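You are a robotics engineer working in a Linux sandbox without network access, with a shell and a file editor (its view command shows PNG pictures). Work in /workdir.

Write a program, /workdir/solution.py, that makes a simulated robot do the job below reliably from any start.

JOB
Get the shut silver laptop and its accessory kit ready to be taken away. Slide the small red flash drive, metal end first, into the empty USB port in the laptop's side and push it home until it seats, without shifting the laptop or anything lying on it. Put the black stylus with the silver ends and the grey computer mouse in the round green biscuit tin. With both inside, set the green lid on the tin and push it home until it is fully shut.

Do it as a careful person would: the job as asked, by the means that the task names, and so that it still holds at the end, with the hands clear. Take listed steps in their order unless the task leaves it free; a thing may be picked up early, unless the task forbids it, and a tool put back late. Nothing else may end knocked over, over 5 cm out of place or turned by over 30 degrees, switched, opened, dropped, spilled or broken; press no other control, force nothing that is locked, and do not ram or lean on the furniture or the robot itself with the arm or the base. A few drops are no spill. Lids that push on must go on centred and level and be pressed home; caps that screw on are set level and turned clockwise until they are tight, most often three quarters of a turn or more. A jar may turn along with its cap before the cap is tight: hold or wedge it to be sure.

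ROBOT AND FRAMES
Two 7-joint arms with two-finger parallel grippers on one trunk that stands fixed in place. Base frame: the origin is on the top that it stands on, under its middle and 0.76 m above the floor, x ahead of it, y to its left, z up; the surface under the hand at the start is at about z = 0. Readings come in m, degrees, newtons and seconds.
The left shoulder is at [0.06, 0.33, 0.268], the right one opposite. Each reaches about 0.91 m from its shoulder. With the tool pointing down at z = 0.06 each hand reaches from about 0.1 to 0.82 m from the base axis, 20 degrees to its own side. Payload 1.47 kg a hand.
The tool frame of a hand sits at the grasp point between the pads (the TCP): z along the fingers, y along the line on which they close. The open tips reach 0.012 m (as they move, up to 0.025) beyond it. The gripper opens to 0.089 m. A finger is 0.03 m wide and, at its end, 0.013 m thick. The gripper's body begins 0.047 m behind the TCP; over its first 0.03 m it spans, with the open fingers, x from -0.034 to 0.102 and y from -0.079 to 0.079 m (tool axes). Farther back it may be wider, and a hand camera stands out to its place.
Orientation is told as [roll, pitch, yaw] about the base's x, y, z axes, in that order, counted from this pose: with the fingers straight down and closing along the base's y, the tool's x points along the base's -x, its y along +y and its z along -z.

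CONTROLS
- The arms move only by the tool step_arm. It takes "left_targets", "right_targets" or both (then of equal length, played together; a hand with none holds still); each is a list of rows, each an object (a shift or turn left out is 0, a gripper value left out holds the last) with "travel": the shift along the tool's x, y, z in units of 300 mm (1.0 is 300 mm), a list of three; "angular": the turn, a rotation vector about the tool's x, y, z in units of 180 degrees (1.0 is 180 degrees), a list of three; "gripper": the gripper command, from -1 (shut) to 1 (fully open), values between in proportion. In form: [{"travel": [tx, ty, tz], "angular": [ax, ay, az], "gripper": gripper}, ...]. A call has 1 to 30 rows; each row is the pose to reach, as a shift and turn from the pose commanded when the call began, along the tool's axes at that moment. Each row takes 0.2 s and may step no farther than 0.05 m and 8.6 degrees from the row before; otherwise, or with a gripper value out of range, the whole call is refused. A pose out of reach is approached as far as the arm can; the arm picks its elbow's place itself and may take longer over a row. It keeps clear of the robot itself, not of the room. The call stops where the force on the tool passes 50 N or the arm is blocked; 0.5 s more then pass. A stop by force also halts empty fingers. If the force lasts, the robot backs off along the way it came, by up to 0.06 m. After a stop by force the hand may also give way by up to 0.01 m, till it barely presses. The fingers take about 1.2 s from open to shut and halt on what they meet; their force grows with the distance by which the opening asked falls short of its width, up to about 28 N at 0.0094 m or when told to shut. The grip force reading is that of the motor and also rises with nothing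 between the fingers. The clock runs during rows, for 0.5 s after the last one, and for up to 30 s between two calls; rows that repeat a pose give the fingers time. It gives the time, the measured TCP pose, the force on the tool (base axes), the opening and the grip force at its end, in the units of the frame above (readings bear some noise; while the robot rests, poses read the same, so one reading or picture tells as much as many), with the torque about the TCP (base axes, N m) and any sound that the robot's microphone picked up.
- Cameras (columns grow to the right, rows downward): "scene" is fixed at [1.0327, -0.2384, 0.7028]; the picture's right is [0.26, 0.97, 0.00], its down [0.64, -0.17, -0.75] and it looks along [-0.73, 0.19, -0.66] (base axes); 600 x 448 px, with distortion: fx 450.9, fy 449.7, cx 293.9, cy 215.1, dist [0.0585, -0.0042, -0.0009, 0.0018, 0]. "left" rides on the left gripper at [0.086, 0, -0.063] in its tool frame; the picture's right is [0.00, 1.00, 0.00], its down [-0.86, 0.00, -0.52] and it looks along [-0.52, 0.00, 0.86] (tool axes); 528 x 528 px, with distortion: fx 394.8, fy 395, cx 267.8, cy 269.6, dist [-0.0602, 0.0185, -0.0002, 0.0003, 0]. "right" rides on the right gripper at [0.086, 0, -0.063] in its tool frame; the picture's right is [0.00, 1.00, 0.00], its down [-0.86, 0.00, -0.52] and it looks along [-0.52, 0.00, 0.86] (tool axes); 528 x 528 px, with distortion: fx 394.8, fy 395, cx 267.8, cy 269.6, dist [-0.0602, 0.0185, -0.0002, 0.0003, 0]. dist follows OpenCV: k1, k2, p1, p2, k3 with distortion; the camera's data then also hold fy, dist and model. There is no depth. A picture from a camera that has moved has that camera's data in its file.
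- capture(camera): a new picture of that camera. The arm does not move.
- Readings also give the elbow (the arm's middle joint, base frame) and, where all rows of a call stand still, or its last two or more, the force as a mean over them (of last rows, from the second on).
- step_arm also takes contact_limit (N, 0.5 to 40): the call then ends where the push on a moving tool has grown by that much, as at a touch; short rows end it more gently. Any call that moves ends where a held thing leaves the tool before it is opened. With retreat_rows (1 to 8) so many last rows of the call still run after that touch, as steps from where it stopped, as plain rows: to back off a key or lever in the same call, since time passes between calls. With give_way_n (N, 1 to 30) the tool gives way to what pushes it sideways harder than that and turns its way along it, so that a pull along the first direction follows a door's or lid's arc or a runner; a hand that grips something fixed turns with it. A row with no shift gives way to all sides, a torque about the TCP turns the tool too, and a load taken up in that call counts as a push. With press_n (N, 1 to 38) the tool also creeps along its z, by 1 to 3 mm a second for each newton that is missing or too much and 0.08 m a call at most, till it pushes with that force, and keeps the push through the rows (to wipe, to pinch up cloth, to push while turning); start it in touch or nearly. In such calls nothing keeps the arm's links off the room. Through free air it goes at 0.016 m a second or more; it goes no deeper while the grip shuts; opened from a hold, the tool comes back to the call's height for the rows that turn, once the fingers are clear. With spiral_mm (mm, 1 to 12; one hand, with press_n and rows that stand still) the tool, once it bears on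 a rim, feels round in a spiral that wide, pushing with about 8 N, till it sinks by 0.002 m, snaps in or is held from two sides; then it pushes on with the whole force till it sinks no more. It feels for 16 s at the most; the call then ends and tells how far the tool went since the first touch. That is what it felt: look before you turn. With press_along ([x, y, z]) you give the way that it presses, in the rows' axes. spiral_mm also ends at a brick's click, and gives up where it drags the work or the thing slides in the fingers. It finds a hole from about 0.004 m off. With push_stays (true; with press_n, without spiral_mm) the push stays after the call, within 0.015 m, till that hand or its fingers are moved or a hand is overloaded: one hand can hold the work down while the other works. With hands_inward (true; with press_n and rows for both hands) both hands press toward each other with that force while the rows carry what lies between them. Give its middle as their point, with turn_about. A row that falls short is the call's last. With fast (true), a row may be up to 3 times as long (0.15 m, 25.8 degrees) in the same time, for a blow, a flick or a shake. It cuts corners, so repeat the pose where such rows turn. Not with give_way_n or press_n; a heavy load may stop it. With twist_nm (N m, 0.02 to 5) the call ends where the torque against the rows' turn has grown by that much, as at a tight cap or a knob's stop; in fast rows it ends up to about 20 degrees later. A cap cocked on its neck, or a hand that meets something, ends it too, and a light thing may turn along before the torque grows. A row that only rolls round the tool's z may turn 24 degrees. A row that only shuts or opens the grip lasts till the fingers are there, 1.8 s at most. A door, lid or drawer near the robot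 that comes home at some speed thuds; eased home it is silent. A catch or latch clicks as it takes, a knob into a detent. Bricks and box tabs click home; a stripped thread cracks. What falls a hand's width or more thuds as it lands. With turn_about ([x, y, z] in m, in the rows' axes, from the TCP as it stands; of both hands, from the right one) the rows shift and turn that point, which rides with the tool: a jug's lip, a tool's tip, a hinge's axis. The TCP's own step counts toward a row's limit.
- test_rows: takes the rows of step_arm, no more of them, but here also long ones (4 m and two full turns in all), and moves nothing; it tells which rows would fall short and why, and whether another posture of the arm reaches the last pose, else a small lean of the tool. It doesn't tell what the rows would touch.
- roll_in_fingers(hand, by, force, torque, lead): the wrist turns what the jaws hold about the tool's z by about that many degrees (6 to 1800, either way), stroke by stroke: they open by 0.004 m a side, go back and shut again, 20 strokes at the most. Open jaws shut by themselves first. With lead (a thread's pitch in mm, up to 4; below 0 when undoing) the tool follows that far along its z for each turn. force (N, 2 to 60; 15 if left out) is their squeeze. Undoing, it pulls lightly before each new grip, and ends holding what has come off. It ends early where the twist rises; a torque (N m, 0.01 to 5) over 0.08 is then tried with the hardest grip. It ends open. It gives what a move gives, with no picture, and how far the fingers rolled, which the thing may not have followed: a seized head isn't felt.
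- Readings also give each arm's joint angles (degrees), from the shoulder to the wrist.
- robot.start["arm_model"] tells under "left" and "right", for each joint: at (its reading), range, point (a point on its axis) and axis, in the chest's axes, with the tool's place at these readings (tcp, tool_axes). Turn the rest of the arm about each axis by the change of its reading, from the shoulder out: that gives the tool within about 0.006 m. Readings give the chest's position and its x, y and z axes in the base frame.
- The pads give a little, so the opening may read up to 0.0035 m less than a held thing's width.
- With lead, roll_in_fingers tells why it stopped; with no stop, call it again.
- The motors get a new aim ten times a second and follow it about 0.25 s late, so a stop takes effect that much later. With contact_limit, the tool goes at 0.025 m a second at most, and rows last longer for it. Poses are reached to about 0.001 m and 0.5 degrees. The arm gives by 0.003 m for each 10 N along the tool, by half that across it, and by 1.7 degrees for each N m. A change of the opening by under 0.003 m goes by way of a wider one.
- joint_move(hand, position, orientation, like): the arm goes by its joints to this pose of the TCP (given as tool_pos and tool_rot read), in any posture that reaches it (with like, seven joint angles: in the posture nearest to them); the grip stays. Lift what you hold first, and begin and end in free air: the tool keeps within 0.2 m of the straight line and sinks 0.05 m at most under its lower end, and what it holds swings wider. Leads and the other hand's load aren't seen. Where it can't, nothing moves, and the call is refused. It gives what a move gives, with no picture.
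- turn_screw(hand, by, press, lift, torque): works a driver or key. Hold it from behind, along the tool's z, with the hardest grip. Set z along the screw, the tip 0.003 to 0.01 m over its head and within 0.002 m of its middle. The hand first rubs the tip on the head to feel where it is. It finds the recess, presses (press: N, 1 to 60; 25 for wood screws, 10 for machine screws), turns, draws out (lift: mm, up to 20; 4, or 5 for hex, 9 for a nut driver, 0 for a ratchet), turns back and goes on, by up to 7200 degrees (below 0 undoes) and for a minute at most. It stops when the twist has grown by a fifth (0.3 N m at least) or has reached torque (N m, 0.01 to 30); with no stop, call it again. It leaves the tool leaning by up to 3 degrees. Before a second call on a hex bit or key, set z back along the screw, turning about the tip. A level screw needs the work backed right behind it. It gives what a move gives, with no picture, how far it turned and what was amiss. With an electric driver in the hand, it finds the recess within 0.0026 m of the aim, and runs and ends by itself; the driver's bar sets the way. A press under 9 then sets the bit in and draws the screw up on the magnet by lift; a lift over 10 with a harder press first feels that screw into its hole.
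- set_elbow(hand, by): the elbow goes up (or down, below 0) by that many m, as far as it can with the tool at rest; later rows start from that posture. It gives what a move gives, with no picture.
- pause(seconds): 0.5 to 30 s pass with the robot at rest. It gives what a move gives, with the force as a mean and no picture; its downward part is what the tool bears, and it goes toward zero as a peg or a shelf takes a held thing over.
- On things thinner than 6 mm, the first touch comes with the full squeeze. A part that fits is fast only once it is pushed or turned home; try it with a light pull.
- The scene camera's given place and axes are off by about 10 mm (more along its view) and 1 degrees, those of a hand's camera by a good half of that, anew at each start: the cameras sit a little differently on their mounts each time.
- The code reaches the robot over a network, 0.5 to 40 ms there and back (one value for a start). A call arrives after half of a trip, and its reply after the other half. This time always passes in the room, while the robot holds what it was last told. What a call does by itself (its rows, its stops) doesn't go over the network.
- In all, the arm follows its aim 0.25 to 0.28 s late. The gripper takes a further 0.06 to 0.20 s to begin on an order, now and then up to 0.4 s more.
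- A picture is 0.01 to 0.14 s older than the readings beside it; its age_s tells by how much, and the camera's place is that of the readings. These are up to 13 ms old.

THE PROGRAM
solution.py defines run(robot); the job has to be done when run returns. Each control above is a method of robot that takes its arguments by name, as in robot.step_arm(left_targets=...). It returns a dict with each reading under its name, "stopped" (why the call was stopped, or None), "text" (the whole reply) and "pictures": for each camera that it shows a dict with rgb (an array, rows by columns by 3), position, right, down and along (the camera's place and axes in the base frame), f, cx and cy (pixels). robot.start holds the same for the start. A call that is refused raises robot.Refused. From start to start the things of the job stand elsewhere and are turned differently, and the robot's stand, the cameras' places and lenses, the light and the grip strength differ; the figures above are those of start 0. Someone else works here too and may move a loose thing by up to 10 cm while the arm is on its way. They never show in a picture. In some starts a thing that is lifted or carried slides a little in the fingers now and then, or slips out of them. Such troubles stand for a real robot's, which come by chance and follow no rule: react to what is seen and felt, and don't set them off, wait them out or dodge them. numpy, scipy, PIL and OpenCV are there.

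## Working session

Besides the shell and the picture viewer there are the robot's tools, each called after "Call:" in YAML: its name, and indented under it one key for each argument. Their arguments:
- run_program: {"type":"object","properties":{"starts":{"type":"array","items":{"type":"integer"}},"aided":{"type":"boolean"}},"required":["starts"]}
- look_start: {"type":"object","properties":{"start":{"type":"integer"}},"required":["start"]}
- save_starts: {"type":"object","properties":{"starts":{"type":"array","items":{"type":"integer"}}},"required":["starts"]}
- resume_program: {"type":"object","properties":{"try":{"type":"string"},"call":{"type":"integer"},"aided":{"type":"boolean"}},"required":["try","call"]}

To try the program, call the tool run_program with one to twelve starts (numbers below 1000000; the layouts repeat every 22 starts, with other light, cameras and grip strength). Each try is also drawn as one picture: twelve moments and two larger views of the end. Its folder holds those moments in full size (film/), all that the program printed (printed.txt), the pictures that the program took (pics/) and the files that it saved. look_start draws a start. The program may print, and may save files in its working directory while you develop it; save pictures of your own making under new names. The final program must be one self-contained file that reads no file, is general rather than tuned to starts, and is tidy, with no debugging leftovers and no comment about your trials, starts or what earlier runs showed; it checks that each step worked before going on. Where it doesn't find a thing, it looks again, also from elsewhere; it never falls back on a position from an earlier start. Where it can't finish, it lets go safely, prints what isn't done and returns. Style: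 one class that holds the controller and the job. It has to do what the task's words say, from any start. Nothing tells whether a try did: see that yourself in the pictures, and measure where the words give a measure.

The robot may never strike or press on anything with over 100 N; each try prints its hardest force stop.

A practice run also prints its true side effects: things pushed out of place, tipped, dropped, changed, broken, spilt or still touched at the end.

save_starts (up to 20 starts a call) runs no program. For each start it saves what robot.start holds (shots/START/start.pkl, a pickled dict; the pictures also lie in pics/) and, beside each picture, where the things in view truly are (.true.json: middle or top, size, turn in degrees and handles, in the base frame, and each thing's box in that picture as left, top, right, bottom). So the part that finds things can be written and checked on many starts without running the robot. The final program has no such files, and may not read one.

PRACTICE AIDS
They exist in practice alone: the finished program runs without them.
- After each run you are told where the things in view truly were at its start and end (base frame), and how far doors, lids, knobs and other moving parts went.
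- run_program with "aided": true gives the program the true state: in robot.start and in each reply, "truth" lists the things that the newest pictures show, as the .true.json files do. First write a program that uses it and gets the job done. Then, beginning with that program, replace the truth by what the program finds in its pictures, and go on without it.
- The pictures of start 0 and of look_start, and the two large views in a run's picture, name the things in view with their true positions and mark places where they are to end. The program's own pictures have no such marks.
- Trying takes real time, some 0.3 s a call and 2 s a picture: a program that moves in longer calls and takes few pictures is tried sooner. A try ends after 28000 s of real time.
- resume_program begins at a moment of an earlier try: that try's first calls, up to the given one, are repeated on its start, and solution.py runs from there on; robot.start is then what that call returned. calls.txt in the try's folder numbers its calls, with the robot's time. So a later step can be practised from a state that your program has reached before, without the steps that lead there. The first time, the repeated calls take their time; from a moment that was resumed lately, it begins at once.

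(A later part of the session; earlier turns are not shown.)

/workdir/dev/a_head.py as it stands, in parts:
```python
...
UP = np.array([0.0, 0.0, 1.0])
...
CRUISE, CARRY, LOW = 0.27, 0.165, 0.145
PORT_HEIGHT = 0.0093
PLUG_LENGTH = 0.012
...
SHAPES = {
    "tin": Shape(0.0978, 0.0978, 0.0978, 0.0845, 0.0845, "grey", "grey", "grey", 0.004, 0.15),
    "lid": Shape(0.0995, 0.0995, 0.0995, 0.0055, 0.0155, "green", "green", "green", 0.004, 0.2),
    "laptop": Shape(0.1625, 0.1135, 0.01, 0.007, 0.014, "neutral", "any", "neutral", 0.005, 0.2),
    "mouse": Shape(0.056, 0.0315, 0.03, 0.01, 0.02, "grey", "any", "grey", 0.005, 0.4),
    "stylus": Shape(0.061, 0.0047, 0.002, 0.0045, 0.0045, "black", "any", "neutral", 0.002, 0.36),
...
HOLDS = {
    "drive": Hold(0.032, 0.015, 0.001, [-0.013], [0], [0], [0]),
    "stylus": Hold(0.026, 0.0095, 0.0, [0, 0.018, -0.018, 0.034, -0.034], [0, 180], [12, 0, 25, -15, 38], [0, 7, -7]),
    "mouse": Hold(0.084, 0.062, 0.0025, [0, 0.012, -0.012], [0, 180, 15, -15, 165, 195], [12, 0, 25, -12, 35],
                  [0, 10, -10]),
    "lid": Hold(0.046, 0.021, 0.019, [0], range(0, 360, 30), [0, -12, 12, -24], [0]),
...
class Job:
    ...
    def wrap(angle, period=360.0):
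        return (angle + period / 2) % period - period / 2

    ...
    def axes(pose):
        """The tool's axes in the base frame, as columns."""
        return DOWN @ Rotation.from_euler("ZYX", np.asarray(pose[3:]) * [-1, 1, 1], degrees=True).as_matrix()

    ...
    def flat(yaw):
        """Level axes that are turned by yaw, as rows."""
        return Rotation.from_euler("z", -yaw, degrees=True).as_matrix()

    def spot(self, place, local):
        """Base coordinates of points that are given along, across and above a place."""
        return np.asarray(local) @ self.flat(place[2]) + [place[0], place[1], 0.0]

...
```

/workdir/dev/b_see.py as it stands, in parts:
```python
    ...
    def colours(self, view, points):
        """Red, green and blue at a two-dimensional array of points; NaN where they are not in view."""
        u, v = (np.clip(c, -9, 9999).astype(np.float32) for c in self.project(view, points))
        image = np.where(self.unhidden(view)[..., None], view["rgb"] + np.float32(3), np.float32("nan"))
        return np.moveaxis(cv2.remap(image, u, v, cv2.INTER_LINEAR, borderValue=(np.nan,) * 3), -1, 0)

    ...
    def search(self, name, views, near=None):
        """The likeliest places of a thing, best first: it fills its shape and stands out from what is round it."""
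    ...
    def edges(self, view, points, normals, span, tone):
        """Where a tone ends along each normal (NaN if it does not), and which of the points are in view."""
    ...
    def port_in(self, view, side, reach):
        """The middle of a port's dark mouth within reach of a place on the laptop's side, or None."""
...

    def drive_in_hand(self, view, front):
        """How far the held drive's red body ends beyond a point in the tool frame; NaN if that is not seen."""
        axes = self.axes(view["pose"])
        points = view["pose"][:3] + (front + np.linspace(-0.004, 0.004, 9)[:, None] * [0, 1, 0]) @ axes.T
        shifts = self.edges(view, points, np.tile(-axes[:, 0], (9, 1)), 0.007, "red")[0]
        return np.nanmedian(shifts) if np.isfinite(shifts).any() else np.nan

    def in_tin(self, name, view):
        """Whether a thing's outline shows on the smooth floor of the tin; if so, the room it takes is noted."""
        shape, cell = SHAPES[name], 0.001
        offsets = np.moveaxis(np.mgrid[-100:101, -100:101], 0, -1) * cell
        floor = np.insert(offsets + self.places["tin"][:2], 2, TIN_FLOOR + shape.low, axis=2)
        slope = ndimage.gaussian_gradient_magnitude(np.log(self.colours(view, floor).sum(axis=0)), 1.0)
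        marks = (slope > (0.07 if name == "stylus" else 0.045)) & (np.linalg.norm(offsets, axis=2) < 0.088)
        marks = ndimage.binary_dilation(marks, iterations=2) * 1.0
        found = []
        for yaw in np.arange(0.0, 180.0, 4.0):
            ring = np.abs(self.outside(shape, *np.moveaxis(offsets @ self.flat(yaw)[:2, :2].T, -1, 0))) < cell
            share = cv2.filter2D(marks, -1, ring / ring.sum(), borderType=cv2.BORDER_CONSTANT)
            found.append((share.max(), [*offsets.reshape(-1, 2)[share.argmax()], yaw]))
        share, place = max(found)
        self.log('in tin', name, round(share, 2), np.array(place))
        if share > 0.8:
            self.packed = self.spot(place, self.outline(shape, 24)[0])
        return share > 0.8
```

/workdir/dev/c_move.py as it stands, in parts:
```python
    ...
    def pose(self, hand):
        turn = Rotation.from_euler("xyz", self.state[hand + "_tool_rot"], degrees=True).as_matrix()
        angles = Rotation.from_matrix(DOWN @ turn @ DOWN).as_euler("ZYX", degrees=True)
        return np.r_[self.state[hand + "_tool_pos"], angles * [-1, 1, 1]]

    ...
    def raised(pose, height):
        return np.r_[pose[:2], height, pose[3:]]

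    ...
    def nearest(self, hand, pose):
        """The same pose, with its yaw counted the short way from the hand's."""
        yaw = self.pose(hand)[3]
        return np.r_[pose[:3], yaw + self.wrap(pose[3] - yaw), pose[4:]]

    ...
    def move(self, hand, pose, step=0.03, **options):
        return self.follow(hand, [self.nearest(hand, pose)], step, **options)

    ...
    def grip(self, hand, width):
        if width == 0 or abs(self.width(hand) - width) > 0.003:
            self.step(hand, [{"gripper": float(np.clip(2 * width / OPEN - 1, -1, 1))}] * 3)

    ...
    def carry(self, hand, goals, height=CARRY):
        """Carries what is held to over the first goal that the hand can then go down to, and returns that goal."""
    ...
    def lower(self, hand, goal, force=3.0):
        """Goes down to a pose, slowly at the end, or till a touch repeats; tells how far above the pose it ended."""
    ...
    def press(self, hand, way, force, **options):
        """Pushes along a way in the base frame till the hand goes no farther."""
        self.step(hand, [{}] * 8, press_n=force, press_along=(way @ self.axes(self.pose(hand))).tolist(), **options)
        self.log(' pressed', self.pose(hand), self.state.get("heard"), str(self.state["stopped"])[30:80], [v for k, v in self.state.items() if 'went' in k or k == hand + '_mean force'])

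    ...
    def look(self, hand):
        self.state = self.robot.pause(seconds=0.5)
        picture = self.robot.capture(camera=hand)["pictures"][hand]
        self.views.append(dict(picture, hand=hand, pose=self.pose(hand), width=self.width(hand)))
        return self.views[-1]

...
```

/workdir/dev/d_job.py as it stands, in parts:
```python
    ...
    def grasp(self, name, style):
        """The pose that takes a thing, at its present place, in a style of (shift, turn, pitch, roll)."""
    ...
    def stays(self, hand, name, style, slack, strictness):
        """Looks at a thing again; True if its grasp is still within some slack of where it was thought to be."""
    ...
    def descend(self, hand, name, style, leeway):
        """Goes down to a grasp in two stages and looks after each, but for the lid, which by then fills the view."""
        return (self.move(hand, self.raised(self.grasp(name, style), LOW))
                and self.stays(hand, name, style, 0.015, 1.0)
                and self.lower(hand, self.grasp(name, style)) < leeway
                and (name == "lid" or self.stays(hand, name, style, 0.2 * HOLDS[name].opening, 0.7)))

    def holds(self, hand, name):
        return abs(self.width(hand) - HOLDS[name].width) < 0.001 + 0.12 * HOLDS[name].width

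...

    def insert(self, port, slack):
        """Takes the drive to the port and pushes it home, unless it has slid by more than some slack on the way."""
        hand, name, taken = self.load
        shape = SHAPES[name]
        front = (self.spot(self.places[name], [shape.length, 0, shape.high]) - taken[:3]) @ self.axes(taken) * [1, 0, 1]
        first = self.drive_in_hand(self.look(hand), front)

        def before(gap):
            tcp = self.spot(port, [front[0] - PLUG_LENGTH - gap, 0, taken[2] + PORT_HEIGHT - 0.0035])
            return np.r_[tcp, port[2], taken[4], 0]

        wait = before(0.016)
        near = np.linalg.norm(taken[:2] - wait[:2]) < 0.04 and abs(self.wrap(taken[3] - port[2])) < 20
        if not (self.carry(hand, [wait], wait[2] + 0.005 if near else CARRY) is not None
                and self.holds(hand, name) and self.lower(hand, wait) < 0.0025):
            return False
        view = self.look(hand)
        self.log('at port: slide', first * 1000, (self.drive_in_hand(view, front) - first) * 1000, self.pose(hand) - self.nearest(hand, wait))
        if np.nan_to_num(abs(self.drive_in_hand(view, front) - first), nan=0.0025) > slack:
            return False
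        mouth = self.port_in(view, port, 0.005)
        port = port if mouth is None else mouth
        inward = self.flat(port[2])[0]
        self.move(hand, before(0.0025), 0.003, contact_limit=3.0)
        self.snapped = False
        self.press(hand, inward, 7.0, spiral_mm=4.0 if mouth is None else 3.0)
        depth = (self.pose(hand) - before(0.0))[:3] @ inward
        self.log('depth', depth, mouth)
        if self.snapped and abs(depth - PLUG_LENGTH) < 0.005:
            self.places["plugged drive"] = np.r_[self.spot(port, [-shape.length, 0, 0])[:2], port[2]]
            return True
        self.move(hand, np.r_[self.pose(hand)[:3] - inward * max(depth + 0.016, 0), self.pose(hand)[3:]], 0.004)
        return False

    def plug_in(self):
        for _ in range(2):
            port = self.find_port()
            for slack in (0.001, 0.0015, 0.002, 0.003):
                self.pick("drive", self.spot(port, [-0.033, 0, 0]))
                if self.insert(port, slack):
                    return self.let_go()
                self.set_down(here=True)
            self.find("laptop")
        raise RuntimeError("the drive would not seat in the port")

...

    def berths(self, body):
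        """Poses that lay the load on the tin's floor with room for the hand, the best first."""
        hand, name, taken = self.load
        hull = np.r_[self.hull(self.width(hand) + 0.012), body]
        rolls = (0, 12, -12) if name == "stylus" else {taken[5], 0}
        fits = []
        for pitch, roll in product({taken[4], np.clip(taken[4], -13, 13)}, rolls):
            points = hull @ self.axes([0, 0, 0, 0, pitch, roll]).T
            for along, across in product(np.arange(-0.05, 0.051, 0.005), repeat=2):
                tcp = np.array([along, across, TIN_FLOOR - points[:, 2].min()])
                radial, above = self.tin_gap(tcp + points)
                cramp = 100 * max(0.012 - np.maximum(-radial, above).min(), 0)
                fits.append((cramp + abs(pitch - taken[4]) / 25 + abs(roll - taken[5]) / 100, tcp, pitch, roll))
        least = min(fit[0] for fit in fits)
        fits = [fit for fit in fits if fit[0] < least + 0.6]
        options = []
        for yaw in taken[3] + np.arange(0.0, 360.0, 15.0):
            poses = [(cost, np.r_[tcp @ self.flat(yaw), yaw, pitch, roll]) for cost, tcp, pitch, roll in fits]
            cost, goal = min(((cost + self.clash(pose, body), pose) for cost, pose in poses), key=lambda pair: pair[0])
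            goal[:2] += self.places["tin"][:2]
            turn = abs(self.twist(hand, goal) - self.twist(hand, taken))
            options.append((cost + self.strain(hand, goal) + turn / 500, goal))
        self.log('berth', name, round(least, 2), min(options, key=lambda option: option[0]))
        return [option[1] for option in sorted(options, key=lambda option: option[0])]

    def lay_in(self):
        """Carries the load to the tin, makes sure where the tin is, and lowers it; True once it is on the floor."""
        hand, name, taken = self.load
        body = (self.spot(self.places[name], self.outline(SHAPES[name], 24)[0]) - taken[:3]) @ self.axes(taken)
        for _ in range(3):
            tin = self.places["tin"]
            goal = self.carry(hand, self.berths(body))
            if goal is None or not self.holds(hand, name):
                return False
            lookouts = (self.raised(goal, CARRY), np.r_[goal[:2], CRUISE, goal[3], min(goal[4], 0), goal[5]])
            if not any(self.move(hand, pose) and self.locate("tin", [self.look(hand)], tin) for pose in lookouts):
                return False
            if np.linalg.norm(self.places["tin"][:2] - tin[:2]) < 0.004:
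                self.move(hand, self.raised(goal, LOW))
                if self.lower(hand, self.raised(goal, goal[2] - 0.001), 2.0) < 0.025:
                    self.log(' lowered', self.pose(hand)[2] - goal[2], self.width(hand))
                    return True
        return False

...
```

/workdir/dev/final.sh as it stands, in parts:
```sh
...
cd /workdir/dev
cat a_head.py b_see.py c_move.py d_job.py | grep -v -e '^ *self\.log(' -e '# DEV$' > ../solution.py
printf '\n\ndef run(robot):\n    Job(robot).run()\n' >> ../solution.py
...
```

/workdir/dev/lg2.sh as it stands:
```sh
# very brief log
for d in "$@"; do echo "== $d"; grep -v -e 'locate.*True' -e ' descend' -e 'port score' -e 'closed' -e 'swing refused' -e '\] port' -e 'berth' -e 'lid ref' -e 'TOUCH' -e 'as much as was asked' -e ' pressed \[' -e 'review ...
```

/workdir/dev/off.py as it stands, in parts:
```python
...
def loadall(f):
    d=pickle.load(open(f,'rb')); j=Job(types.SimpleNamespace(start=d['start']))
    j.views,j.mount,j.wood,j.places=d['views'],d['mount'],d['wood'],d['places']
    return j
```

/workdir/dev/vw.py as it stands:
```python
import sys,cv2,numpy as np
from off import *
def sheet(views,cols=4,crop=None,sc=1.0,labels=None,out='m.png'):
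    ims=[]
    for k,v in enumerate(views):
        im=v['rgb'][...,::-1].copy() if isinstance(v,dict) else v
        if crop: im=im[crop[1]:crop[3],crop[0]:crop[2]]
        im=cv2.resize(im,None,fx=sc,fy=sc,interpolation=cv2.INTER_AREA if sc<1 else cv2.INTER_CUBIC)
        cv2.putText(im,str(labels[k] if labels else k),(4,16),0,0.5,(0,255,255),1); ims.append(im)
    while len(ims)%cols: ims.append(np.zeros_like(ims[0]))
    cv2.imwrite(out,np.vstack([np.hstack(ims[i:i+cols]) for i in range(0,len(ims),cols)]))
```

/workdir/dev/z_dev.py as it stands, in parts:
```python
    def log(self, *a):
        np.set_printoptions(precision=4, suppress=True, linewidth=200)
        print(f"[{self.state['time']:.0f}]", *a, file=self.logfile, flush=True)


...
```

View /workdir/runs/029_start1020/film.png

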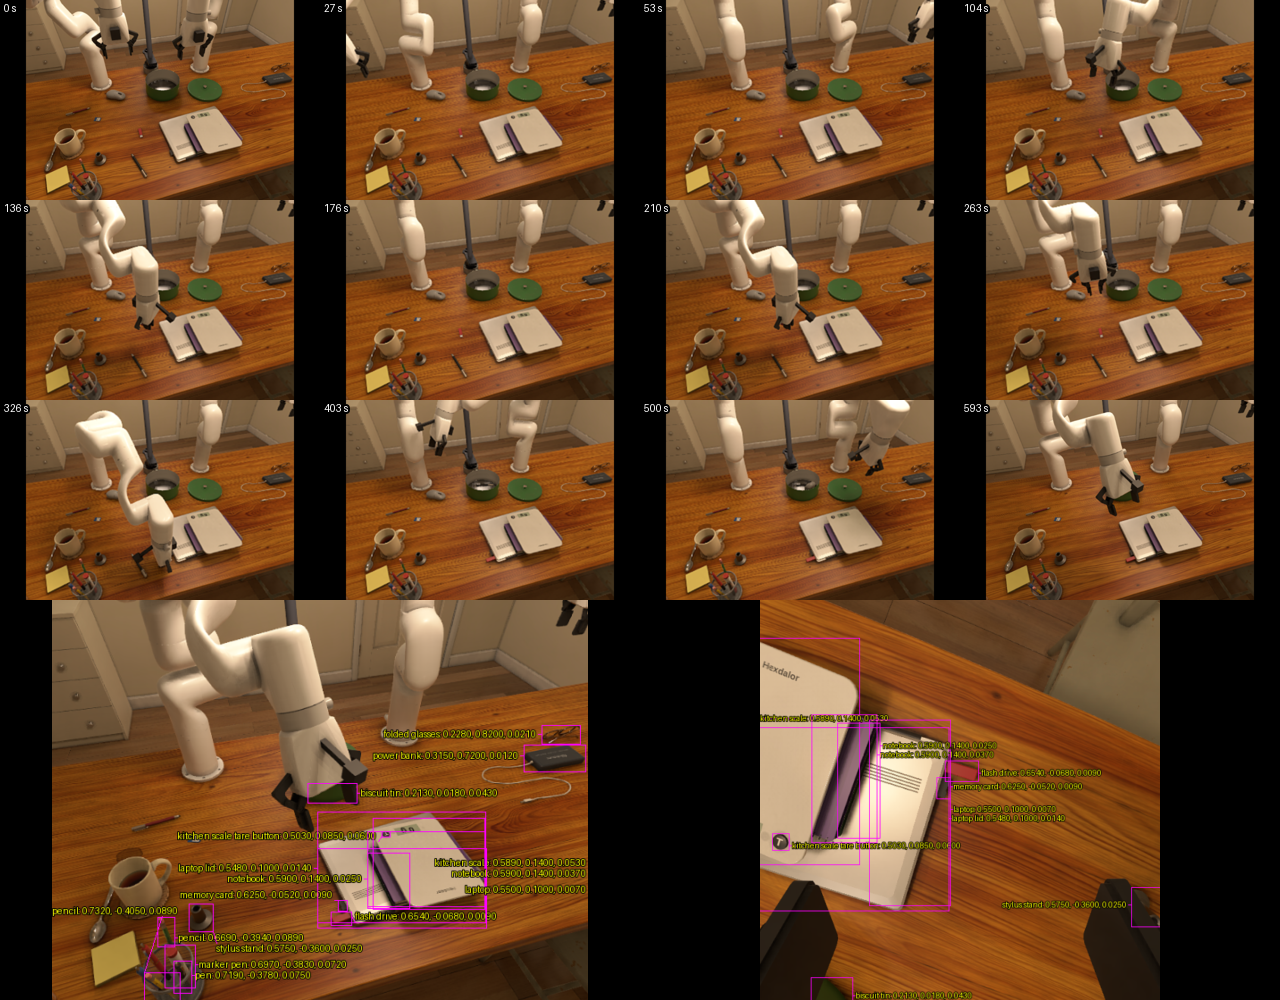

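```bash
cd /workdir/dev; cat > e14.py <<'EOF'
from vw import *
j=loadall('../runs/029_start1014/all.pkl')
vs=[(k,v) for k,v in enumerate(j.views) if 0.013<v['width']<0.017]
for k,v in vs: print(k,v['pose'].round(4).tolist(),v['width'])
sheet([v for k,v in vs],4,crop=(190,120,350,400),sc=2.2,labels=[k for k,v in vs])
EOF
python3 e14.py; cd ..; grep -h "pressed \[" runs/02[4589]_*/log.txt | grep -v -e 'snap  \[' -e 'None  \[\[[^]]*\]\]$' | awk '{print}' | grep -c snap; grep -H -B2 "pressed \[.*None.*\], \[" runs/02[4589]_*/log.txt | cut -c1-200
```

```text
18 [0.4663, -0.0194, 0.0271, 0.2, 0.1, -0.1] 0.0152
19 [0.6585, 0.0351, 0.033, 95.0, 0.1, 0.0] 0.0152
23 [0.6636, 0.0431, 0.0255, 95.5, 0.0, 0.1] 0.0146
24 [0.6587, 0.0335, 0.0316, 95.0, -0.1, -0.4] 0.0146
47
runs/025_start101/log.txt-[170] at port: slide -0.376187028385942 0.45196829621440116 [ 0.0009  0.0005  0.0003 -0.023   0.1     0.3   ]
runs/025_start101/log.txt-[170]   port score 1.3058593273162842 0.00020000000000003348 0.008800000000000006
runs/025_start101/log.txt:[189]  pressed [ 0.66    0.1513  0.0335 94.6    -0.1     3.4   ] None  [[0.78, -6.83, -0.14], [0.0045, 0.0007, -0.0012]]
--
runs/025_start109/log.txt-[135] at port: slide -0.4216844611597714 0.493713235267244 [ 0.0005  0.0006 -0.0001 -0.1602  0.1    -0.1   ]
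runs/025_start109/log.txt-[135]   port score 0.023562535643576688 -0.0009999999999999697 0.009200000000000007
runs/025_start109/log.txt:[152]  pressed [ 0.6549  0.0618  0.0368 95.      2.3     1.4   ] None it sank and bears again, or is held from two sides [[1.51, -6.32, 0.0], [0.0001, 0.0115, 0.0035]]
--
runs/028_start119/log.txt-[178] at port: slide -0.4175927558932187 -0.06315185627008045 [ 0.0002  0.0001  0.0003 -0.1827  0.2    -0.1   ]
runs/028_start119/log.txt-[178]   port score 1.3278517723083496 -0.00019999999999996756 0.009400000000000006
runs/028_start119/log.txt:[189]  pressed [ 0.6042 -0.0411  0.0377 94.6     2.7     0.5   ] None  it sank and bears again, or is held from two side [[0.39, -5.99, 0.98], [-0.0026, 0.008, 0.005]]
--
runs/029_start1014/log.txt-[136] at port: slide 0.03435290580095664 -0.11196502608098771 [ 0.0002  0.0004  0.0001 -0.0691  0.      0.    ]
runs/029_start1014/log.txt-[136]   port score 1.2469701766967773 0.000400000000000034 0.009200000000000007
runs/029_start1014/log.txt:[155]  pressed [ 0.6605  0.0507  0.0311 94.9     0.9     3.1   ] None  [[0.8, -6.72, 0.62], [0.0049, 0.0008, -0.0014]]
```

View /workdir/dev/m.png

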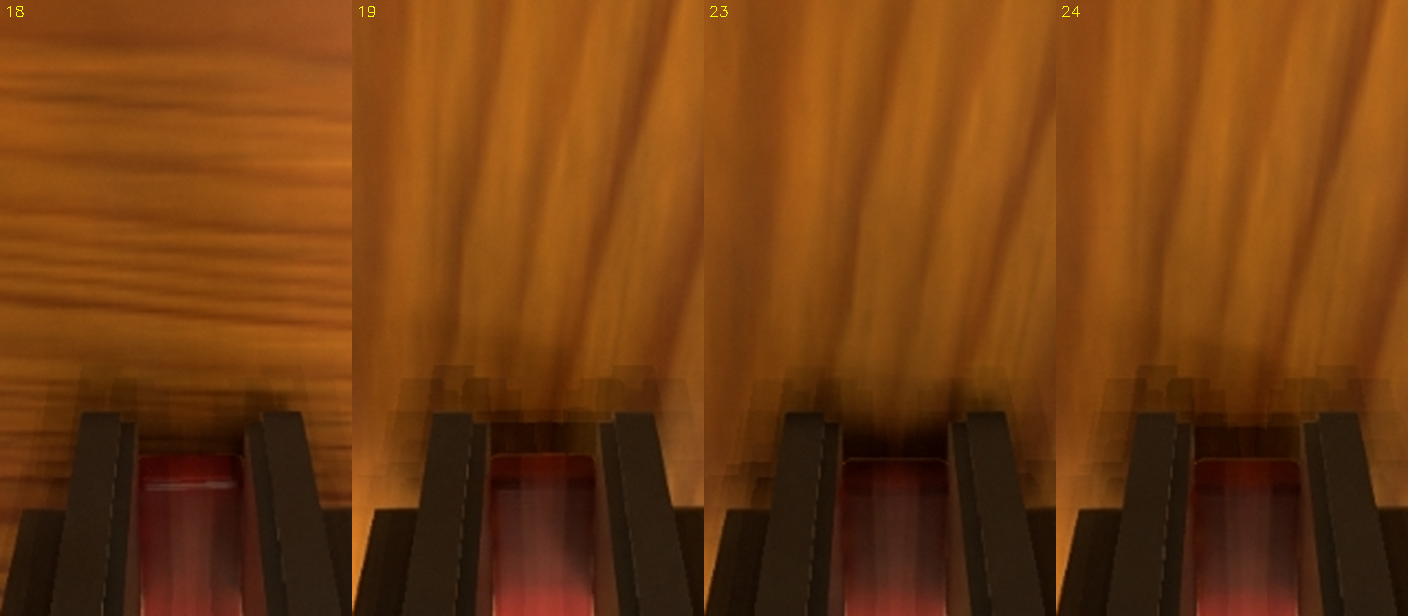

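```bash
cd /workdir/dev; cat > e14.py <<'EOF'
from vw import *
ims=[];labs=[]
for d in ('029_start1014','025_start101'):
    j=loadall(f'../runs/{d}/all.pkl')
    vs=[(k,v) for k,v in enumerate(j.views) if 0.013<v['width']<0.017][:4]
    for k,v in vs: print(k,v['pose'].round(4).tolist(),v['width'])
    ims+=[v for k,v in vs]; labs+=[f'{d[9:]} {k}' for k,v in vs]
sheet(ims,4,crop=(200,320,340,528),sc=2.4,labels=labs)
EOF
python3 e14.py; cd ..; for f in runs/02[4589]_*/log.txt; do awk -v f=$f '/closed drive/{z=$7; h=$0} /at port/{s=$0} /port score/{p=$4" "$6} /\] depth/{print substr(f,6,14), prev}{prev=$0}' $f; done | sed -e 's/it sank and bears again, or is held from two side.//' -e 's/  */ /g' | cut -c1-140
```

```text
18 [0.4663, -0.0194, 0.0271, 0.2, 0.1, -0.1] 0.0152
19 [0.6585, 0.0351, 0.033, 95.0, 0.1, 0.0] 0.0152
23 [0.6636, 0.0431, 0.0255, 95.5, 0.0, 0.1] 0.0146
24 [0.6587, 0.0335, 0.0316, 95.0, -0.1, -0.4] 0.0146
18 [0.4671, 0.0807, 0.0264, 0.1, 0.0, 0.0] 0.015
19 [0.6578, 0.1369, 0.0327, 95.4, -0.4, -0.1] 0.0146
23 [0.6579, 0.1363, 0.0278, 95.9, -0.2, 0.2] 0.0153
24 [0.6584, 0.1368, 0.0339, 95.0, -0.1, 0.3] 0.0153
024_start100/l [138] pressed [ 0.6547 -0.2384 0.031 94.5 0.1 0.4 ] snap [[0.85, -4.71, 0.53], [-0.0022, 0.0118, -0.0007]]
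024_start103/l [186] pressed [ 0.6052 -0.087 0.0311 94.9 0.3 -0.1 ] snap [[0.28, -3.77, 0.42], [-0.0005, 0.0121, -0.0006]]
024_start91/lo [141] pressed [ 0.656 0.0613 0.0318 95.7 1.1 -0.5 ] snap [[0.18, -5.15, -0.38], [0.0006, 0.0123, 0.0002]]
024_start93/lo [189] pressed [ 0.6553 -0.0399 0.0331 94.4 1. -0.1 ] snap [[-0.05, -5.19, 1.25], [-0.0026, 0.012, 0.0004]]
024_start94/lo [178] pressed [ 0.6555 0.1634 0.0312 95.2 0.8 -0.2 ] snap [[-0.11, -4.18, -0.7], [-0.0004, 0.0122, 0.0]]
024_start96/lo [153] pressed [ 0.6554 -0.0864 0.0313 95. 0.5 -0.5 ] snap [[-1.47, -4.38, 1.1], [-0.0012, 0.0121, -0.0006]]
024_start98/lo [151] pressed [ 0.6546 -0.0348 0.0333 94.6 1.2 0.5 ] snap [[0.69, -4.85, -0.24], [-0.0024, 0.0122, 0.0006]]
024_start99/lo [146] pressed [ 0.6552 0.1616 0.0317 94.8 0.9 0.3 ] snap [[1.3, -4.78, 0.1], [-0.001, 0.0123, -0.0008]]
025_start101/l [189] pressed [ 0.66 0.1513 0.0335 94.6 -0.1 3.4 ] None [[0.78, -6.83, -0.14], [0.0045, 0.0007, -0.0012]]
025_start101/l [231] pressed [ 0.6551 0.1644 0.0328 96. 1.8 -0.6 ] snap [[0.06, -5.23, -1.42], [0.0014, 0.0131, -0.0001]]
025_start102/l [146] pressed [ 0.6556 0.0646 0.0333 95.8 1.5 -0.3 ] snap [[0.38, -5.22, -1.31], [0.0013, 0.0126, -0.0001]]
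025_start104/l [155] pressed [ 0.656 -0.0378 0.0324 95.7 1.4 -0.6 ] snap [[-0.42, -5.23, -0.16], [0.0003, 0.0124, 0.0005]]
025_start105/l [146] pressed [ 0.6052 0.1129 0.0323 95. 0.3 0.6 ] snap [[0.33, -4.48, -0.35], [-0.0001, 0.0121, -0.0006]]
025_start106/l [186] pressed [ 0.6552 -0.037 0.0331 95. 0.9 -0.4 ] snap [[-0.76, -5.26, 0.2], [-0.0013, 0.0122, 0.0015]]
025_start107/l [188] pressed [ 0.6532 -0.0369 0.0336 94.2 0.6 1.6 ] snap [[1.38, -4.93, -0.09], [-0.0022, 0.0121, 0.0014]]
025_start108/l [186] pressed [ 0.6553 -0.0382 0.033 95. 0.8 0.2 ] snap [[0.3, -4.7, -0.62], [-0.0025, 0.0121, 0.0013]]
025_start109/l [152] pressed [ 0.6549 0.0618 0.0368 95. 2.3 1.4 ] None [[1.51, -6.32, 0.0], [0.0001, 0.0115, 0.0035]]
025_start109/l [306] pressed [ 0.655 0.0623 0.0318 94.4 0.7 0.8 ] snap [[1.43, -5.6, 0.47], [-0.0006, 0.0122, -0.0011]]
025_start89/lo [176] pressed [ 0.6553 -0.2379 0.0331 94.9 0.7 -0.1 ] snap [[-0.33, -4.07, 0.52], [0.0001, 0.0123, -0.0003]]
025_start92/lo [157] pressed [ 0.6557 -0.0385 0.0336 95.3 0.9 -0.7 ] snap [[-0.52, -4.99, -0.1], [0.001, 0.0125, 0.0015]]
025_start95/lo [178] pressed [ 0.6052 0.0131 0.0315 94.9 0.1 0. ] snap [[1.11, -3.1, -1.13], [-0.0002, 0.0009, 0.0003]]
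025_start97/lo [151] pressed [ 0.6044 -0.0365 0.0335 94.3 1.6 0.1 ] snap [[0.35, -4.96, -0.08], [-0.0016, 0.0124, 0.0014]]
028_start110/l [178] pressed [ 0.6548 -0.1359 0.0339 94.6 1.5 0.2 ] snap [[0.56, -4.94, -0.25], [-0.002, 0.0122, 0.001]]
028_start112/l [172] pressed [ 0.6555 0.0618 0.0313 94.8 0.6 0. ] snap [[0.69, -2.71, -0.96], [-0.0002, 0.0008, -0.0003]]
028_start114/l [190] pressed [ 0.6565 -0.0375 0.0339 96.1 2.3 -1.4 ] snap [[0.23, -5.85, -0.32], [0.0009, 0.0133, 0.0028]]
028_start117/l [182] pressed [ 0.6049 0.012 0.0329 94.8 1. 0.7 ] snap [[1.37, -4.89, -0.21], [-0.0023, 0.0122, -0.0011]]
028_start119/l [189] pressed [ 0.6042 -0.0411 0.0377 94.6 2.7 0.5 ] None [[0.39, -5.99, 0.98], [-0.0026, 0.008, 0.005]]
028_start119/l [233] pressed [ 0.6036 -0.0369 0.0328 94.2 0.1 0.4 ] snap [[0.13, -4.93, 1.64], [-0.0029, 0.0117, 0.0002]]
028_start120/l [187] pressed [ 0.6546 -0.0387 0.0313 94. 0.7 0.2 ] snap [[0.14, -4.89, 0.44], [-0.003, 0.0119, -0.0007]]
028_start121/l [144] pressed [ 0.655 0.1633 0.0318 94.7 0.4 0.5 ] snap [[1.34, -4.33, 0.07], [-0.0006, 0.0121, -0.0009]]
028_start122/l [144] pressed [ 0.6551 -0.24 0.0317 94.5 0.3 0.2 ] snap [[0.55, -4.69, 0.69], [0.0, 0.0122, -0.0007]]
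028_start124/l [146] pressed [ 0.6558 0.0636 0.0326 95.7 0.9 -0.8 ] snap [[0.1, -5.24, -1.32], [0.0013, 0.0125, 0.0001]]
028_start125/l [156] pressed [ 0.6043 -0.0881 0.0342 94.3 0.7 0.9 ] snap [[1.03, -4.77, -0.05], [-0.0015, 0.0122, 0.0013]]
028_start127/l [146] pressed [ 0.6052 0.1127 0.0345 94.9 1.2 0.1 ] snap [[0.29, -4.5, 0.17], [0.0009, 0.0125, -0.0013]]
028_start131/l [143] pressed [ 0.6555 0.0621 0.0332 95.1 1.1 -0.1 ] snap [[-0.21, -4.15, -0.6], [-0.0002, 0.0123, 0.0002]]
029_start1013/ [239] pressed [ 0.6548 -0.2379 0.0334 94.7 0.2 0.6 ] snap [[0.62, -4.88, 0.57], [-0.0025, 0.0119, 0.0002]]
029_start1014/ [155] pressed [ 0.6605 0.0507 0.0311 94.9 0.9 3.1 ] None [[0.8, -6.72, 0.62], [0.0049, 0.0008, -0.0014]]
029_start1014/ [195] pressed [ 0.6531 0.0622 0.0314 94.7 0.4 0.1 ] snap [[0.65, -4.39, 0.26], [-0.0001, 0.012, -0.0003]]
029_start1015/ [142] pressed [ 0.6544 0.0642 0.0315 94.7 0.6 0.8 ] snap [[2.14, -5.27, 0.1], [-0.0012, 0.012, -0.0016]]
029_start1019/ [143] pressed [ 0.605 0.0132 0.0322 95. 0.5 0. ] snap [[1.06, -2.51, -0.92], [0.0002, 0.0007, -0.0003]]
029_start1020/ [334] pressed [ 0.6553 -0.0883 0.0323 94.9 0.2 -0.2 ] snap [[-0.75, -2.61, 0.36], [-0.0003, 0.0007, -0.0003]]
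029_start1021/ [182] pressed [ 0.605 -0.0372 0.0313 95. -0.1 0.2 ] snap [[-0.18, -2.62, 0.01], [0.0, 0.0008, -0.0001]]
029_start1022/ [150] pressed [ 0.6552 -0.0353 0.0327 95. 0.2 -0.1 ] snap [[0.42, -2.47, -0.05], [0.0002, 0.0007, -0.0003]]
029_start1024/ [176] pressed [ 0.6551 -0.2395 0.0324 94.8 0.3 0.1 ] snap [[0.79, -2.48, 0.05], [0.0003, 0.0009, 0.0001]]
029_start1026/ [173] pressed [ 0.6561 0.0635 0.0341 96.3 0.5 -0.4 ] snap [[0.4, -5.21, -0.93], [0.0017, 0.0122, 0.0002]]
029_start1027/ [148] pressed [ 0.6051 -0.0873 0.0311 94.9 0.1 0. ] snap [[-0.4, -2.74, 0.85], [0.0005, 0.0008, 0.0003]]
029_start1029/ [150] pressed [ 0.6062 0.113 0.0319 96.2 1.3 -0.8 ] snap [[0.28, -5.13, -1.09], [0.0016, 0.0124, 0.0]]
029_start1033/ [172] pressed [ 0.6552 0.0603 0.032 95. 0.4 0.2 ] snap [[0.44, -3.6, -1.2], [-0.0011, 0.0119, 0.0]]
```

View /workdir/dev/m.png

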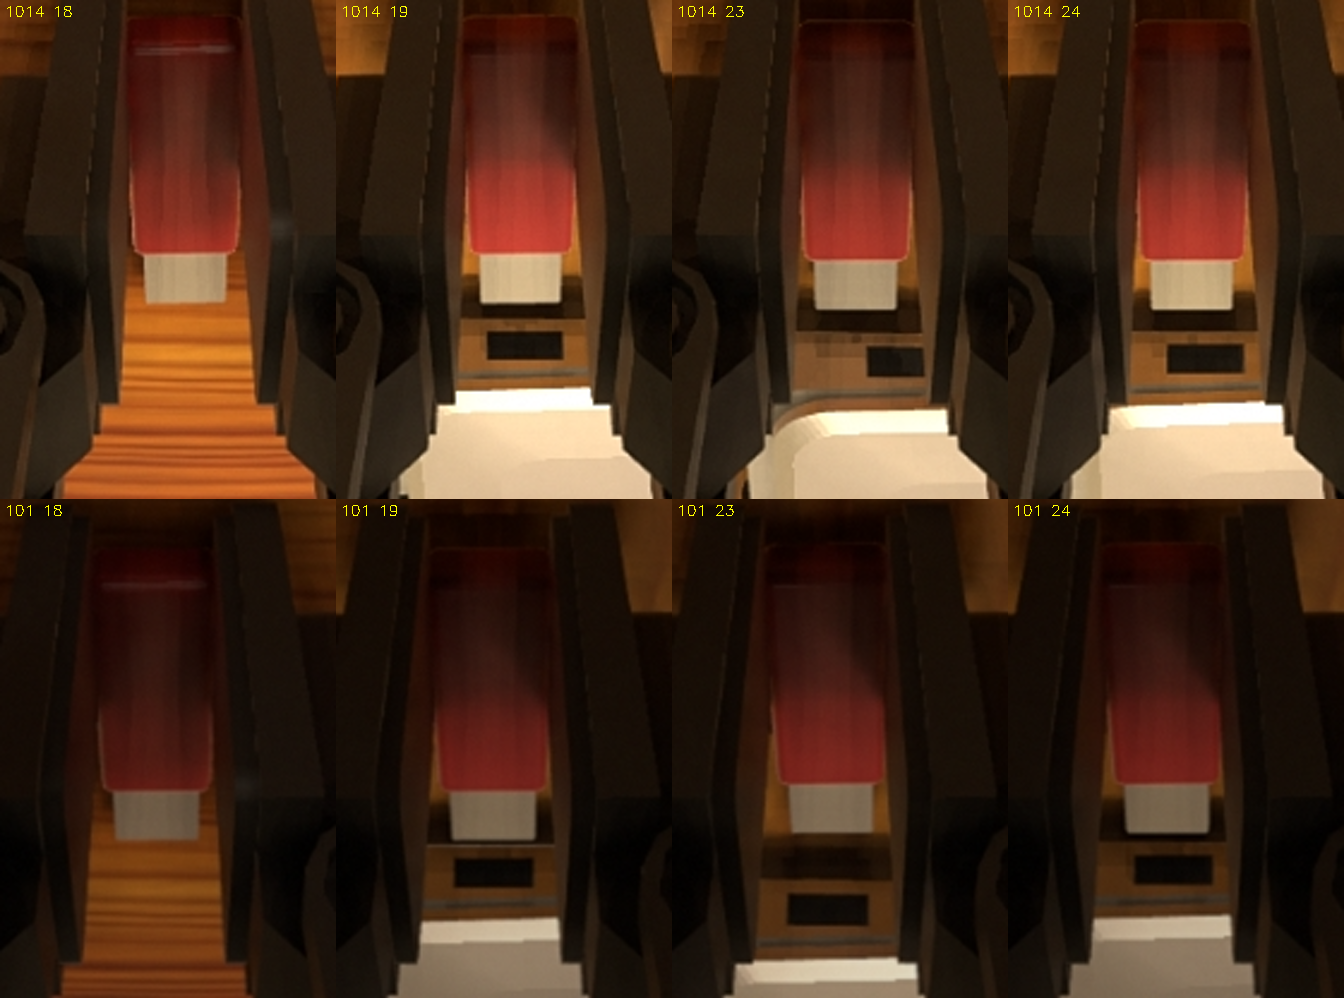

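```bash
cd /workdir; cat > dev/e15.py <<'EOF'
import re,glob,numpy as np
np.set_printoptions(precision=2,suppress=True,linewidth=200)
R=[]
for f in sorted(glob.glob('runs/02[4589]_*/log.txt')):
    L=open(f).read().split('\n')
    for i,l in enumerate(L):
        m=re.search(r'\] depth (\S+) \[(.*?)\]',l)
        if m:
            mo=np.array(m[2].split(),float); p=L[i-1]
            po=np.array(re.search(r'pressed \[(.*?)\]',p)[1].split(),float)
            tr=np.array(eval(p[p.index('[['):])[1])
            d=(mo[:2]-[0.6522,0.0955]+0.025)%0.05-0.025
            lat=np.array([np.cos(np.radians(5)),np.sin(np.radians(5))])
            dp=(po[:2]-tr[:2]-[0.6522,0.0955]+[0.025,0.06])%0.05-[0.025,0.06]
            R.append((d@lat*1000,dp@lat*1000,(po[2]-tr[2])*1000,tr[1]<0.002 and 'snap' in p,'snap' in p))
            break
R=np.array(R,float)
print('mouth lateral',R[:,0].mean(),R[:,0].std(), 'touch lateral',R[:,1].mean(),R[:,1].std())
print(R[np.argsort(R[:,1])].T)
EOF
python3 dev/e15.py
```

```text
mouth lateral 0.0038065881981417934 0.6202817108384315 touch lateral -0.1244033111067476 0.9192128375835368
[[ 0.5   0.02 -0.24  0.05 -1.07 -1.21 -0.1  -0.18 -0.97  0.1   0.03 -0.32 -0.52 -0.84  0.5  -0.78 -0.49  0.77 -0.32  0.02  0.48 -0.88  0.14 -0.65  0.56  0.23  0.48  0.17  0.65  0.85  0.83  0.46
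   1.39  0.45]
 [-1.7  -1.66 -1.58 -1.52 -1.27 -0.99 -0.86 -0.81 -0.65 -0.63 -0.59 -0.54 -0.5  -0.5  -0.47 -0.41 -0.39 -0.29 -0.18 -0.02  0.04  0.29  0.38  0.39  0.48  0.55  0.7   0.78  1.    1.08  1.13  1.36
   1.55  1.59]
 [33.4  33.9  32.5  31.9  32.4  33.4  31.6  32.9  31.1  34.7  32.5  32.3  33.   31.9  32.7  32.9  33.1  32.5  31.2  32.   33.   31.2  32.6  31.6  31.6  31.9  32.7  32.9  34.   32.7  33.2  32.
  32.7  31.7 ]
 [ 0.    0.    0.    0.    0.    0.    0.    0.    0.    0.    0.    1.    0.    0.    0.    0.    0.    1.    0.    0.    1.    1.    1.    0.    1.    0.    0.    0.    0.    0.    0.    0.
   0.    0.  ]
 [ 1.    1.    1.    1.    1.    1.    1.    1.    1.    0.    0.    1.    1.    1.    1.    1.    1.    1.    1.    1.    1.    1.    1.    1.    1.    1.    0.    1.    1.    1.    1.    1.
   1.    1.  ]]
```

```bash
cd /workdir/dev; cat > e16.py <<'EOF'
from off import *
R=[]
for f in sorted(glob.glob('../runs/02[4589]_*/log.txt')):
    L=open(f).read().split('\n'); n=0
    for i,l in enumerate(L):
        n+= 'at port' in l
        m=re.search(r'\] depth (\S+) \[(.*?)\]',l)
        if m: break
    if not m: continue
    mo=np.array(m[2].split(),float); p=L[i-1]; tr=np.array(eval(p[p.index('[['):])[1])
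    j=loadall(f.replace('log.txt','all.pkl'))
    vs=[v for v in j.views if 0.013<v['width']<0.017 and v['pose'][2]>0.03 and abs(v['pose'][3]-95)<3]
    v=vs[n-1]; ax=j.axes(v['pose'])
    lat=np.array([np.cos(np.radians(5)),np.sin(np.radians(5))])
    d=((mo[:2]-[0.6522,0.0955]+0.025)%0.05-0.025)@lat
    sh=[]
    for tone,xs,half,z in (('red',np.linspace(-0.031,-0.026,6),0.0075,0.0194),('neutral',np.linspace(-0.043,-0.036,6),0.006,0.0205)):
        e=[]
        for s in (1,-1):
            pts=v['pose'][:3]+np.array([[x,s*half,z] for x in xs])@ax.T
            v['mask']=np.ones((528,528),bool)
            steps=np.linspace(-0.002,0.002,41)
            if tone=='red': sft=j.edges(v,pts,np.tile(s*ax[:,1],(6,1)),0.002,tone)[0]
            else:
                b=j.colours(v,pts[:,None]+s*ax[:,1]*steps[:,None])[2]
                fall=np.maximum(-np.diff(b,axis=1),0)**2
                sft=fall@(steps[1:]+steps[:-1])/2/fall.sum(1)
            e.append(np.nanmedian(sft))
        sh+=[(e[0]-e[1])/2*(ax[:2,1]@lat),(e[0]+e[1])/2]
    R.append((d*1000,*np.array(sh)*1000,tr[1]<0.002 and 'snap' in p))
R=np.array(R,float); print(R[np.argsort(R[:,0])].T); print(np.nanstd(R,0),np.nanstd(R[:,0]-R[:,1]),np.nanstd(R[:,0]-R[:,3]))
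EOF
python3 e16.py 2>&1 | grep -v -i warn
```

```text
Traceback (most recent call last):
  File "/workdir/dev/e16.py", line 13, in <module>
    v=vs[n-1]; ax=j.axes(v['pose'])
      ~~^^^^^
IndexError: list index out of range
```

```bash
cd /workdir/dev; sed -i "s/v\['pose'\]\[2\]>0.03 and abs/v['pose'][2]>0.0295 and abs/; s/    v=vs\[n-1\]; ax/    if len(vs)<n: continue\n    v=vs[n-1]; ax/" e16.py; python3 e16.py 2>&1 | grep -v -i warn
```

```text
[[-1.21 -1.07 -0.97 -0.88 -0.84 -0.78 -0.65 -0.52 -0.49 -0.32 -0.32 -0.24 -0.18 -0.1   0.02  0.02  0.03  0.05  0.1   0.14  0.17  0.23  0.45  0.46  0.48  0.48  0.5   0.5   0.56  0.65  0.77
   0.83  0.85  1.39]
 [-0.9  -1.17 -0.97 -1.08 -1.02 -0.96 -0.56 -0.44 -0.97 -0.55 -0.47 -0.51 -0.11 -0.21  0.03 -0.23 -0.2   0.03 -0.65 -0.05 -0.17 -0.01  0.36  0.26 -0.02  0.4   0.31 -0.38  0.12  0.32  0.35
   0.98  0.13  0.18]
 [-0.41 -0.45 -0.37 -0.45 -0.35 -0.6  -0.36 -0.51 -0.33 -0.33 -0.36 -0.42 -0.38 -0.37 -0.49 -0.5  -0.45 -0.37 -0.48 -0.5  -0.45 -0.37 -0.43 -0.29 -0.45 -0.52 -0.53 -0.31 -0.28 -0.41 -0.51
  -0.39 -0.5  -0.16]
 [-0.91 -1.08 -0.84 -0.94 -0.98 -0.94 -0.53 -0.43 -0.87 -0.54 -0.3  -0.63 -0.19 -0.19  0.27 -0.16 -0.19  0.1  -0.58 -0.02 -0.14 -0.03  0.37  0.31  0.04  0.46  0.41 -0.12  0.13  0.34  0.43
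   0.99  0.29  0.6 ]
 [ 0.04  0.11  0.    0.06  0.02 -0.12  0.02 -0.04  0.08  0.16  0.06  0.06  0.07  0.13  0.11  0.01 -0.03  0.08 -0.04  0.02  0.01  0.07  0.04  0.14 -0.06 -0.06 -0.1   0.04  0.12  0.1   0.11
  -0.04  0.03  0.12]
 [ 0.    0.    0.    1.    0.    0.    0.    0.    0.    0.    1.    0.    0.    0.    0.    0.    0.    0.    0.    1.    0.    0.    0.    0.    0.    1.    0.    0.    1.    0.    1.
   0.    0.    0.  ]]
[0.62 0.51 0.09 0.52 0.07 0.38] 0.3028354638465339 0.25817942827226786
```

```bash
cd /workdir/dev; python3 - <<'EOF'
def sub(f,a,b):
    s=open(f).read(); assert s.count(a)==1,(f,a,s.count(a)); open(f,'w').write(s.replace(a,b))
s=open('b_see.py').read()
a=s.index('    def drive_in_hand'); b=s.index('    def in_tin')
s=s[:a]+'''    def drive_in_hand(self, view, front):
        """How far ahead and aside of a point in the tool frame the held drive's red body ends; NaN if not seen."""
        axes, half = self.axes(view["pose"]), SHAPES["drive"].width
        unmasked = dict(view, mask=np.True_)

        def edge(offset, normal, span):
            line = front + offset + np.linspace(-0.003, 0.003, 9)[:, None] * np.cross(normal, UP)
            shifts = self.edges(unmasked, view["pose"][:3] + line @ axes.T, np.tile(axes @ normal, (9, 1)), span, "red")
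            return np.nanmedian(shifts[0]) if np.isfinite(shifts[0]).any() else np.nan

        sides = [edge([0.005, sign * half, 0], [0, sign, 0], 0.0025) for sign in (1, -1)]
        return edge([0, 0, 0], [-1, 0, 0], 0.007), (sides[0] - sides[1]) / 2

'''+s[b:]
open('b_see.py','w').write(s)
s=open('d_job.py').read()
a=s.index('    def insert'); b=s.index('    def plug_in')
s=s[:a]+'''    def insert(self, port, slack):
        """Takes the drive to the port and pushes it home, unless it has slid by more than some slack on the way."""
        hand, name, taken = self.load
        shape = SHAPES[name]
        front = (self.spot(self.places[name], [shape.length, 0, shape.high]) - taken[:3]) @ self.axes(taken) * [1, 0, 1]
        plug = front + [-PLUG_LENGTH, 0, shape.high / 2]
        first = self.drive_in_hand(self.look(hand), front)[0]

        def before(gap, pose):
            """A pose shifted so that the plug's tip is some gap in front of the port."""
            return np.r_[self.spot(port, [-gap, 0, PORT_HEIGHT]) - self.axes(pose) @ plug, pose[3:]]

        wait = before(0.016, np.r_[taken[:3], port[2], taken[4], 0])
        near = np.linalg.norm(taken[:2] - wait[:2]) < 0.04 and abs(self.wrap(taken[3] - port[2])) < 20
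        if not (self.carry(hand, [wait], wait[2] + 0.005 if near else CARRY) is not None
                and self.holds(hand, name) and self.lower(hand, wait) < 0.0025):
            return False
        view = self.look(hand)
        ahead, aside = self.drive_in_hand(view, front)
        self.log('at port: slide', first * 1000, (ahead - first) * 1000, 'aside', aside * 1000, self.pose(hand) - self.nearest(hand, wait))
        if np.nan_to_num(abs(ahead - first), nan=0.0025) > slack:
            return False
        mouth = self.port_in(view, port, 0.005)
        port = port if mouth is None else mouth
        plug[1] = np.nan_to_num(aside)
        inward = self.flat(port[2])[0]
        self.move(hand, before(0.0025, wait), 0.003, contact_limit=3.0)
        for _ in range(3):
            aim = before(0.0025, self.pose(hand))
            self.log('  miss', self.flat(port[2]) @ (self.pose(hand) - aim)[:3] * 1000, self.pose(hand)[3:])
            if np.linalg.norm(np.cross((aim - self.pose(hand))[:3], inward)) > 0.0002:
                self.move(hand, aim)
        self.snapped = False
        self.press(hand, inward, 7.0, spiral_mm=4.0 if mouth is None else 3.0)
        depth = (self.pose(hand) - before(0.0, wait))[:3] @ inward
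        self.log('depth', depth, mouth, 'seat', self.flat(port[2]) @ (self.pose(hand) - before(0.0, self.pose(hand)))[:3] * 1000)
        if self.snapped and abs(depth - PLUG_LENGTH) < 0.005:
            self.places["plugged drive"] = np.r_[self.spot(port, [-shape.length, 0, 0])[:2], port[2]]
            return True
        self.move(hand, np.r_[self.pose(hand)[:3] - inward * max(depth + 0.016, 0), self.pose(hand)[3:]], 0.004)
        return False

'''+s[b:]
open('d_job.py','w').write(s)

sub('d_job.py','''        """Goes down to a grasp in two stages and looks after each, but for the lid, which by then fills the view."""
        return (self.move(hand, self.raised(self.grasp(name, style), LOW))
                and self.stays(hand, name, style, 0.015, 1.0)
                and self.lower(hand, self.grasp(name, style)) < leeway
                and (name == "lid" or self.stays(hand, name, style, 0.2 * HOLDS[name].opening, 0.7)))
''','''        """Goes down to a grasp in two stages, with a look to aim by after the first and a check after the second.

        The lid by then fills the view and is left to be checked by the grip.
        """
        if not (self.move(hand, self.raised(self.grasp(name, style), LOW)) and self.stays(hand, name, style, 0.015, 1.0)
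                and self.lower(hand, self.grasp(name, style)) < leeway):
            return False
        place = self.places[name]
        if name != "lid" and not self.stays(hand, name, style, 0.2 * HOLDS[name].opening, 0.7):
            return False
        self.places[name] = place
        return True
''')
sub('d_job.py','''    def berths(self, body):
        """Poses that lay the load on the tin's floor with room for the hand, the best first."""
''','''    def berths(self, body, margin):
        """Poses that lay the load on the tin's floor with a margin between the wall and the hand, the best first."""
''')
sub('d_job.py','''cramp = 100 * max(0.012 - np.maximum(-radial, above).min(), 0)''','''cramp = 150 * max(margin - np.maximum(-radial, above).min(), 0)''')
sub('d_job.py','''        for _ in range(3):
            tin = self.places["tin"]
            goal = self.carry(hand, self.berths(body))
''','''        for margin in (0.013, 0.018, 0.023):
            tin = self.places["tin"]
            goal = self.carry(hand, self.berths(body, margin))
''')
EOF
grep -h "berth" ../runs/02[4589]_*/log.txt | sed -e 's/np.float64//g' -e 's/array//' -e 's/[(),]//g' -e 's/\[ */ /g' -e 's/\]//g' | awk '{print $3,$4,int($10+0.5*($10>0?1:-1)),int($11+0.5*($11>0?1:-1))}' | sort | uniq -c | sort -k2,2 -k4,4n | tr '\n' ';'
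```

```text
      1 mouse 0.81 -12 0;      1 mouse 0.83 -12 0;      1 mouse 0.96 -12 0;      1 mouse 0.97 -12 0;      1 mouse 1.46 -12 0;      1 mouse 0.26 0 10;      1 mouse 0.0 12 10;      1 mouse 0.02 12 0;      1 mouse 0.03 12 0;      1 mouse 0.04 12 -10;      1 mouse 0.09 12 0;      1 mouse 0.1 12 0;      1 mouse 0.13 12 0;      1 mouse 0.18 12 0;      1 mouse 0.2 12 0;      1 mouse 0.21 12 0;      1 mouse 0.25 12 0;      2 mouse 0.04 12 0;      2 mouse 0.14 12 0;      2 mouse 0.23 12 0;      4 mouse 0.0 12 0;      6 mouse 0.24 12 0;      1 mouse 0.2 13 0;      1 mouse 0.39 13 0;      1 mouse 0.46 13 0;      1 mouse 0.48 13 0;      2 mouse 0.47 13 0;      3 mouse 0.87 13 0;      4 mouse 0.88 13 0;      1 mouse 0.06 25 0;      1 mouse 0.1 25 0;      1 mouse 0.2 25 0;      1 mouse 0.36 25 0;      2 mouse 0.43 25 0;      3 mouse 0.47 25 0;      2 mouse 0.87 35 0;      3 mouse 0.88 35 0;      1 stylus 0.01 12 -12;      1 stylus 0.03 12 -12;      1 stylus 0.03 12 12;      1 stylus 0.04 12 -12;      1 stylus 0.05 12 -12;      1 stylus 0.05 12 12;      1 stylus 0.06 12 -12;      1 stylus 0.09 12 12;      1 stylus 0.12 12 12;      2 stylus 0.02 12 -12;      2 stylus 0.06 12 12;      2 stylus 0.07 12 -12;      2 stylus 0.12 12 -12;      3 stylus 0.0 12 12;      4 stylus 0.09 12 -12;      4 stylus 0.11 12 -12;     10 stylus 0.0 12 -12;      1 stylus 0.48 13 12;      1 stylus 0.53 13 -12;      1 stylus 0.99 13 -12;      1 stylus 1.05 13 -12;      2 stylus 1.0 13 -12;
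```

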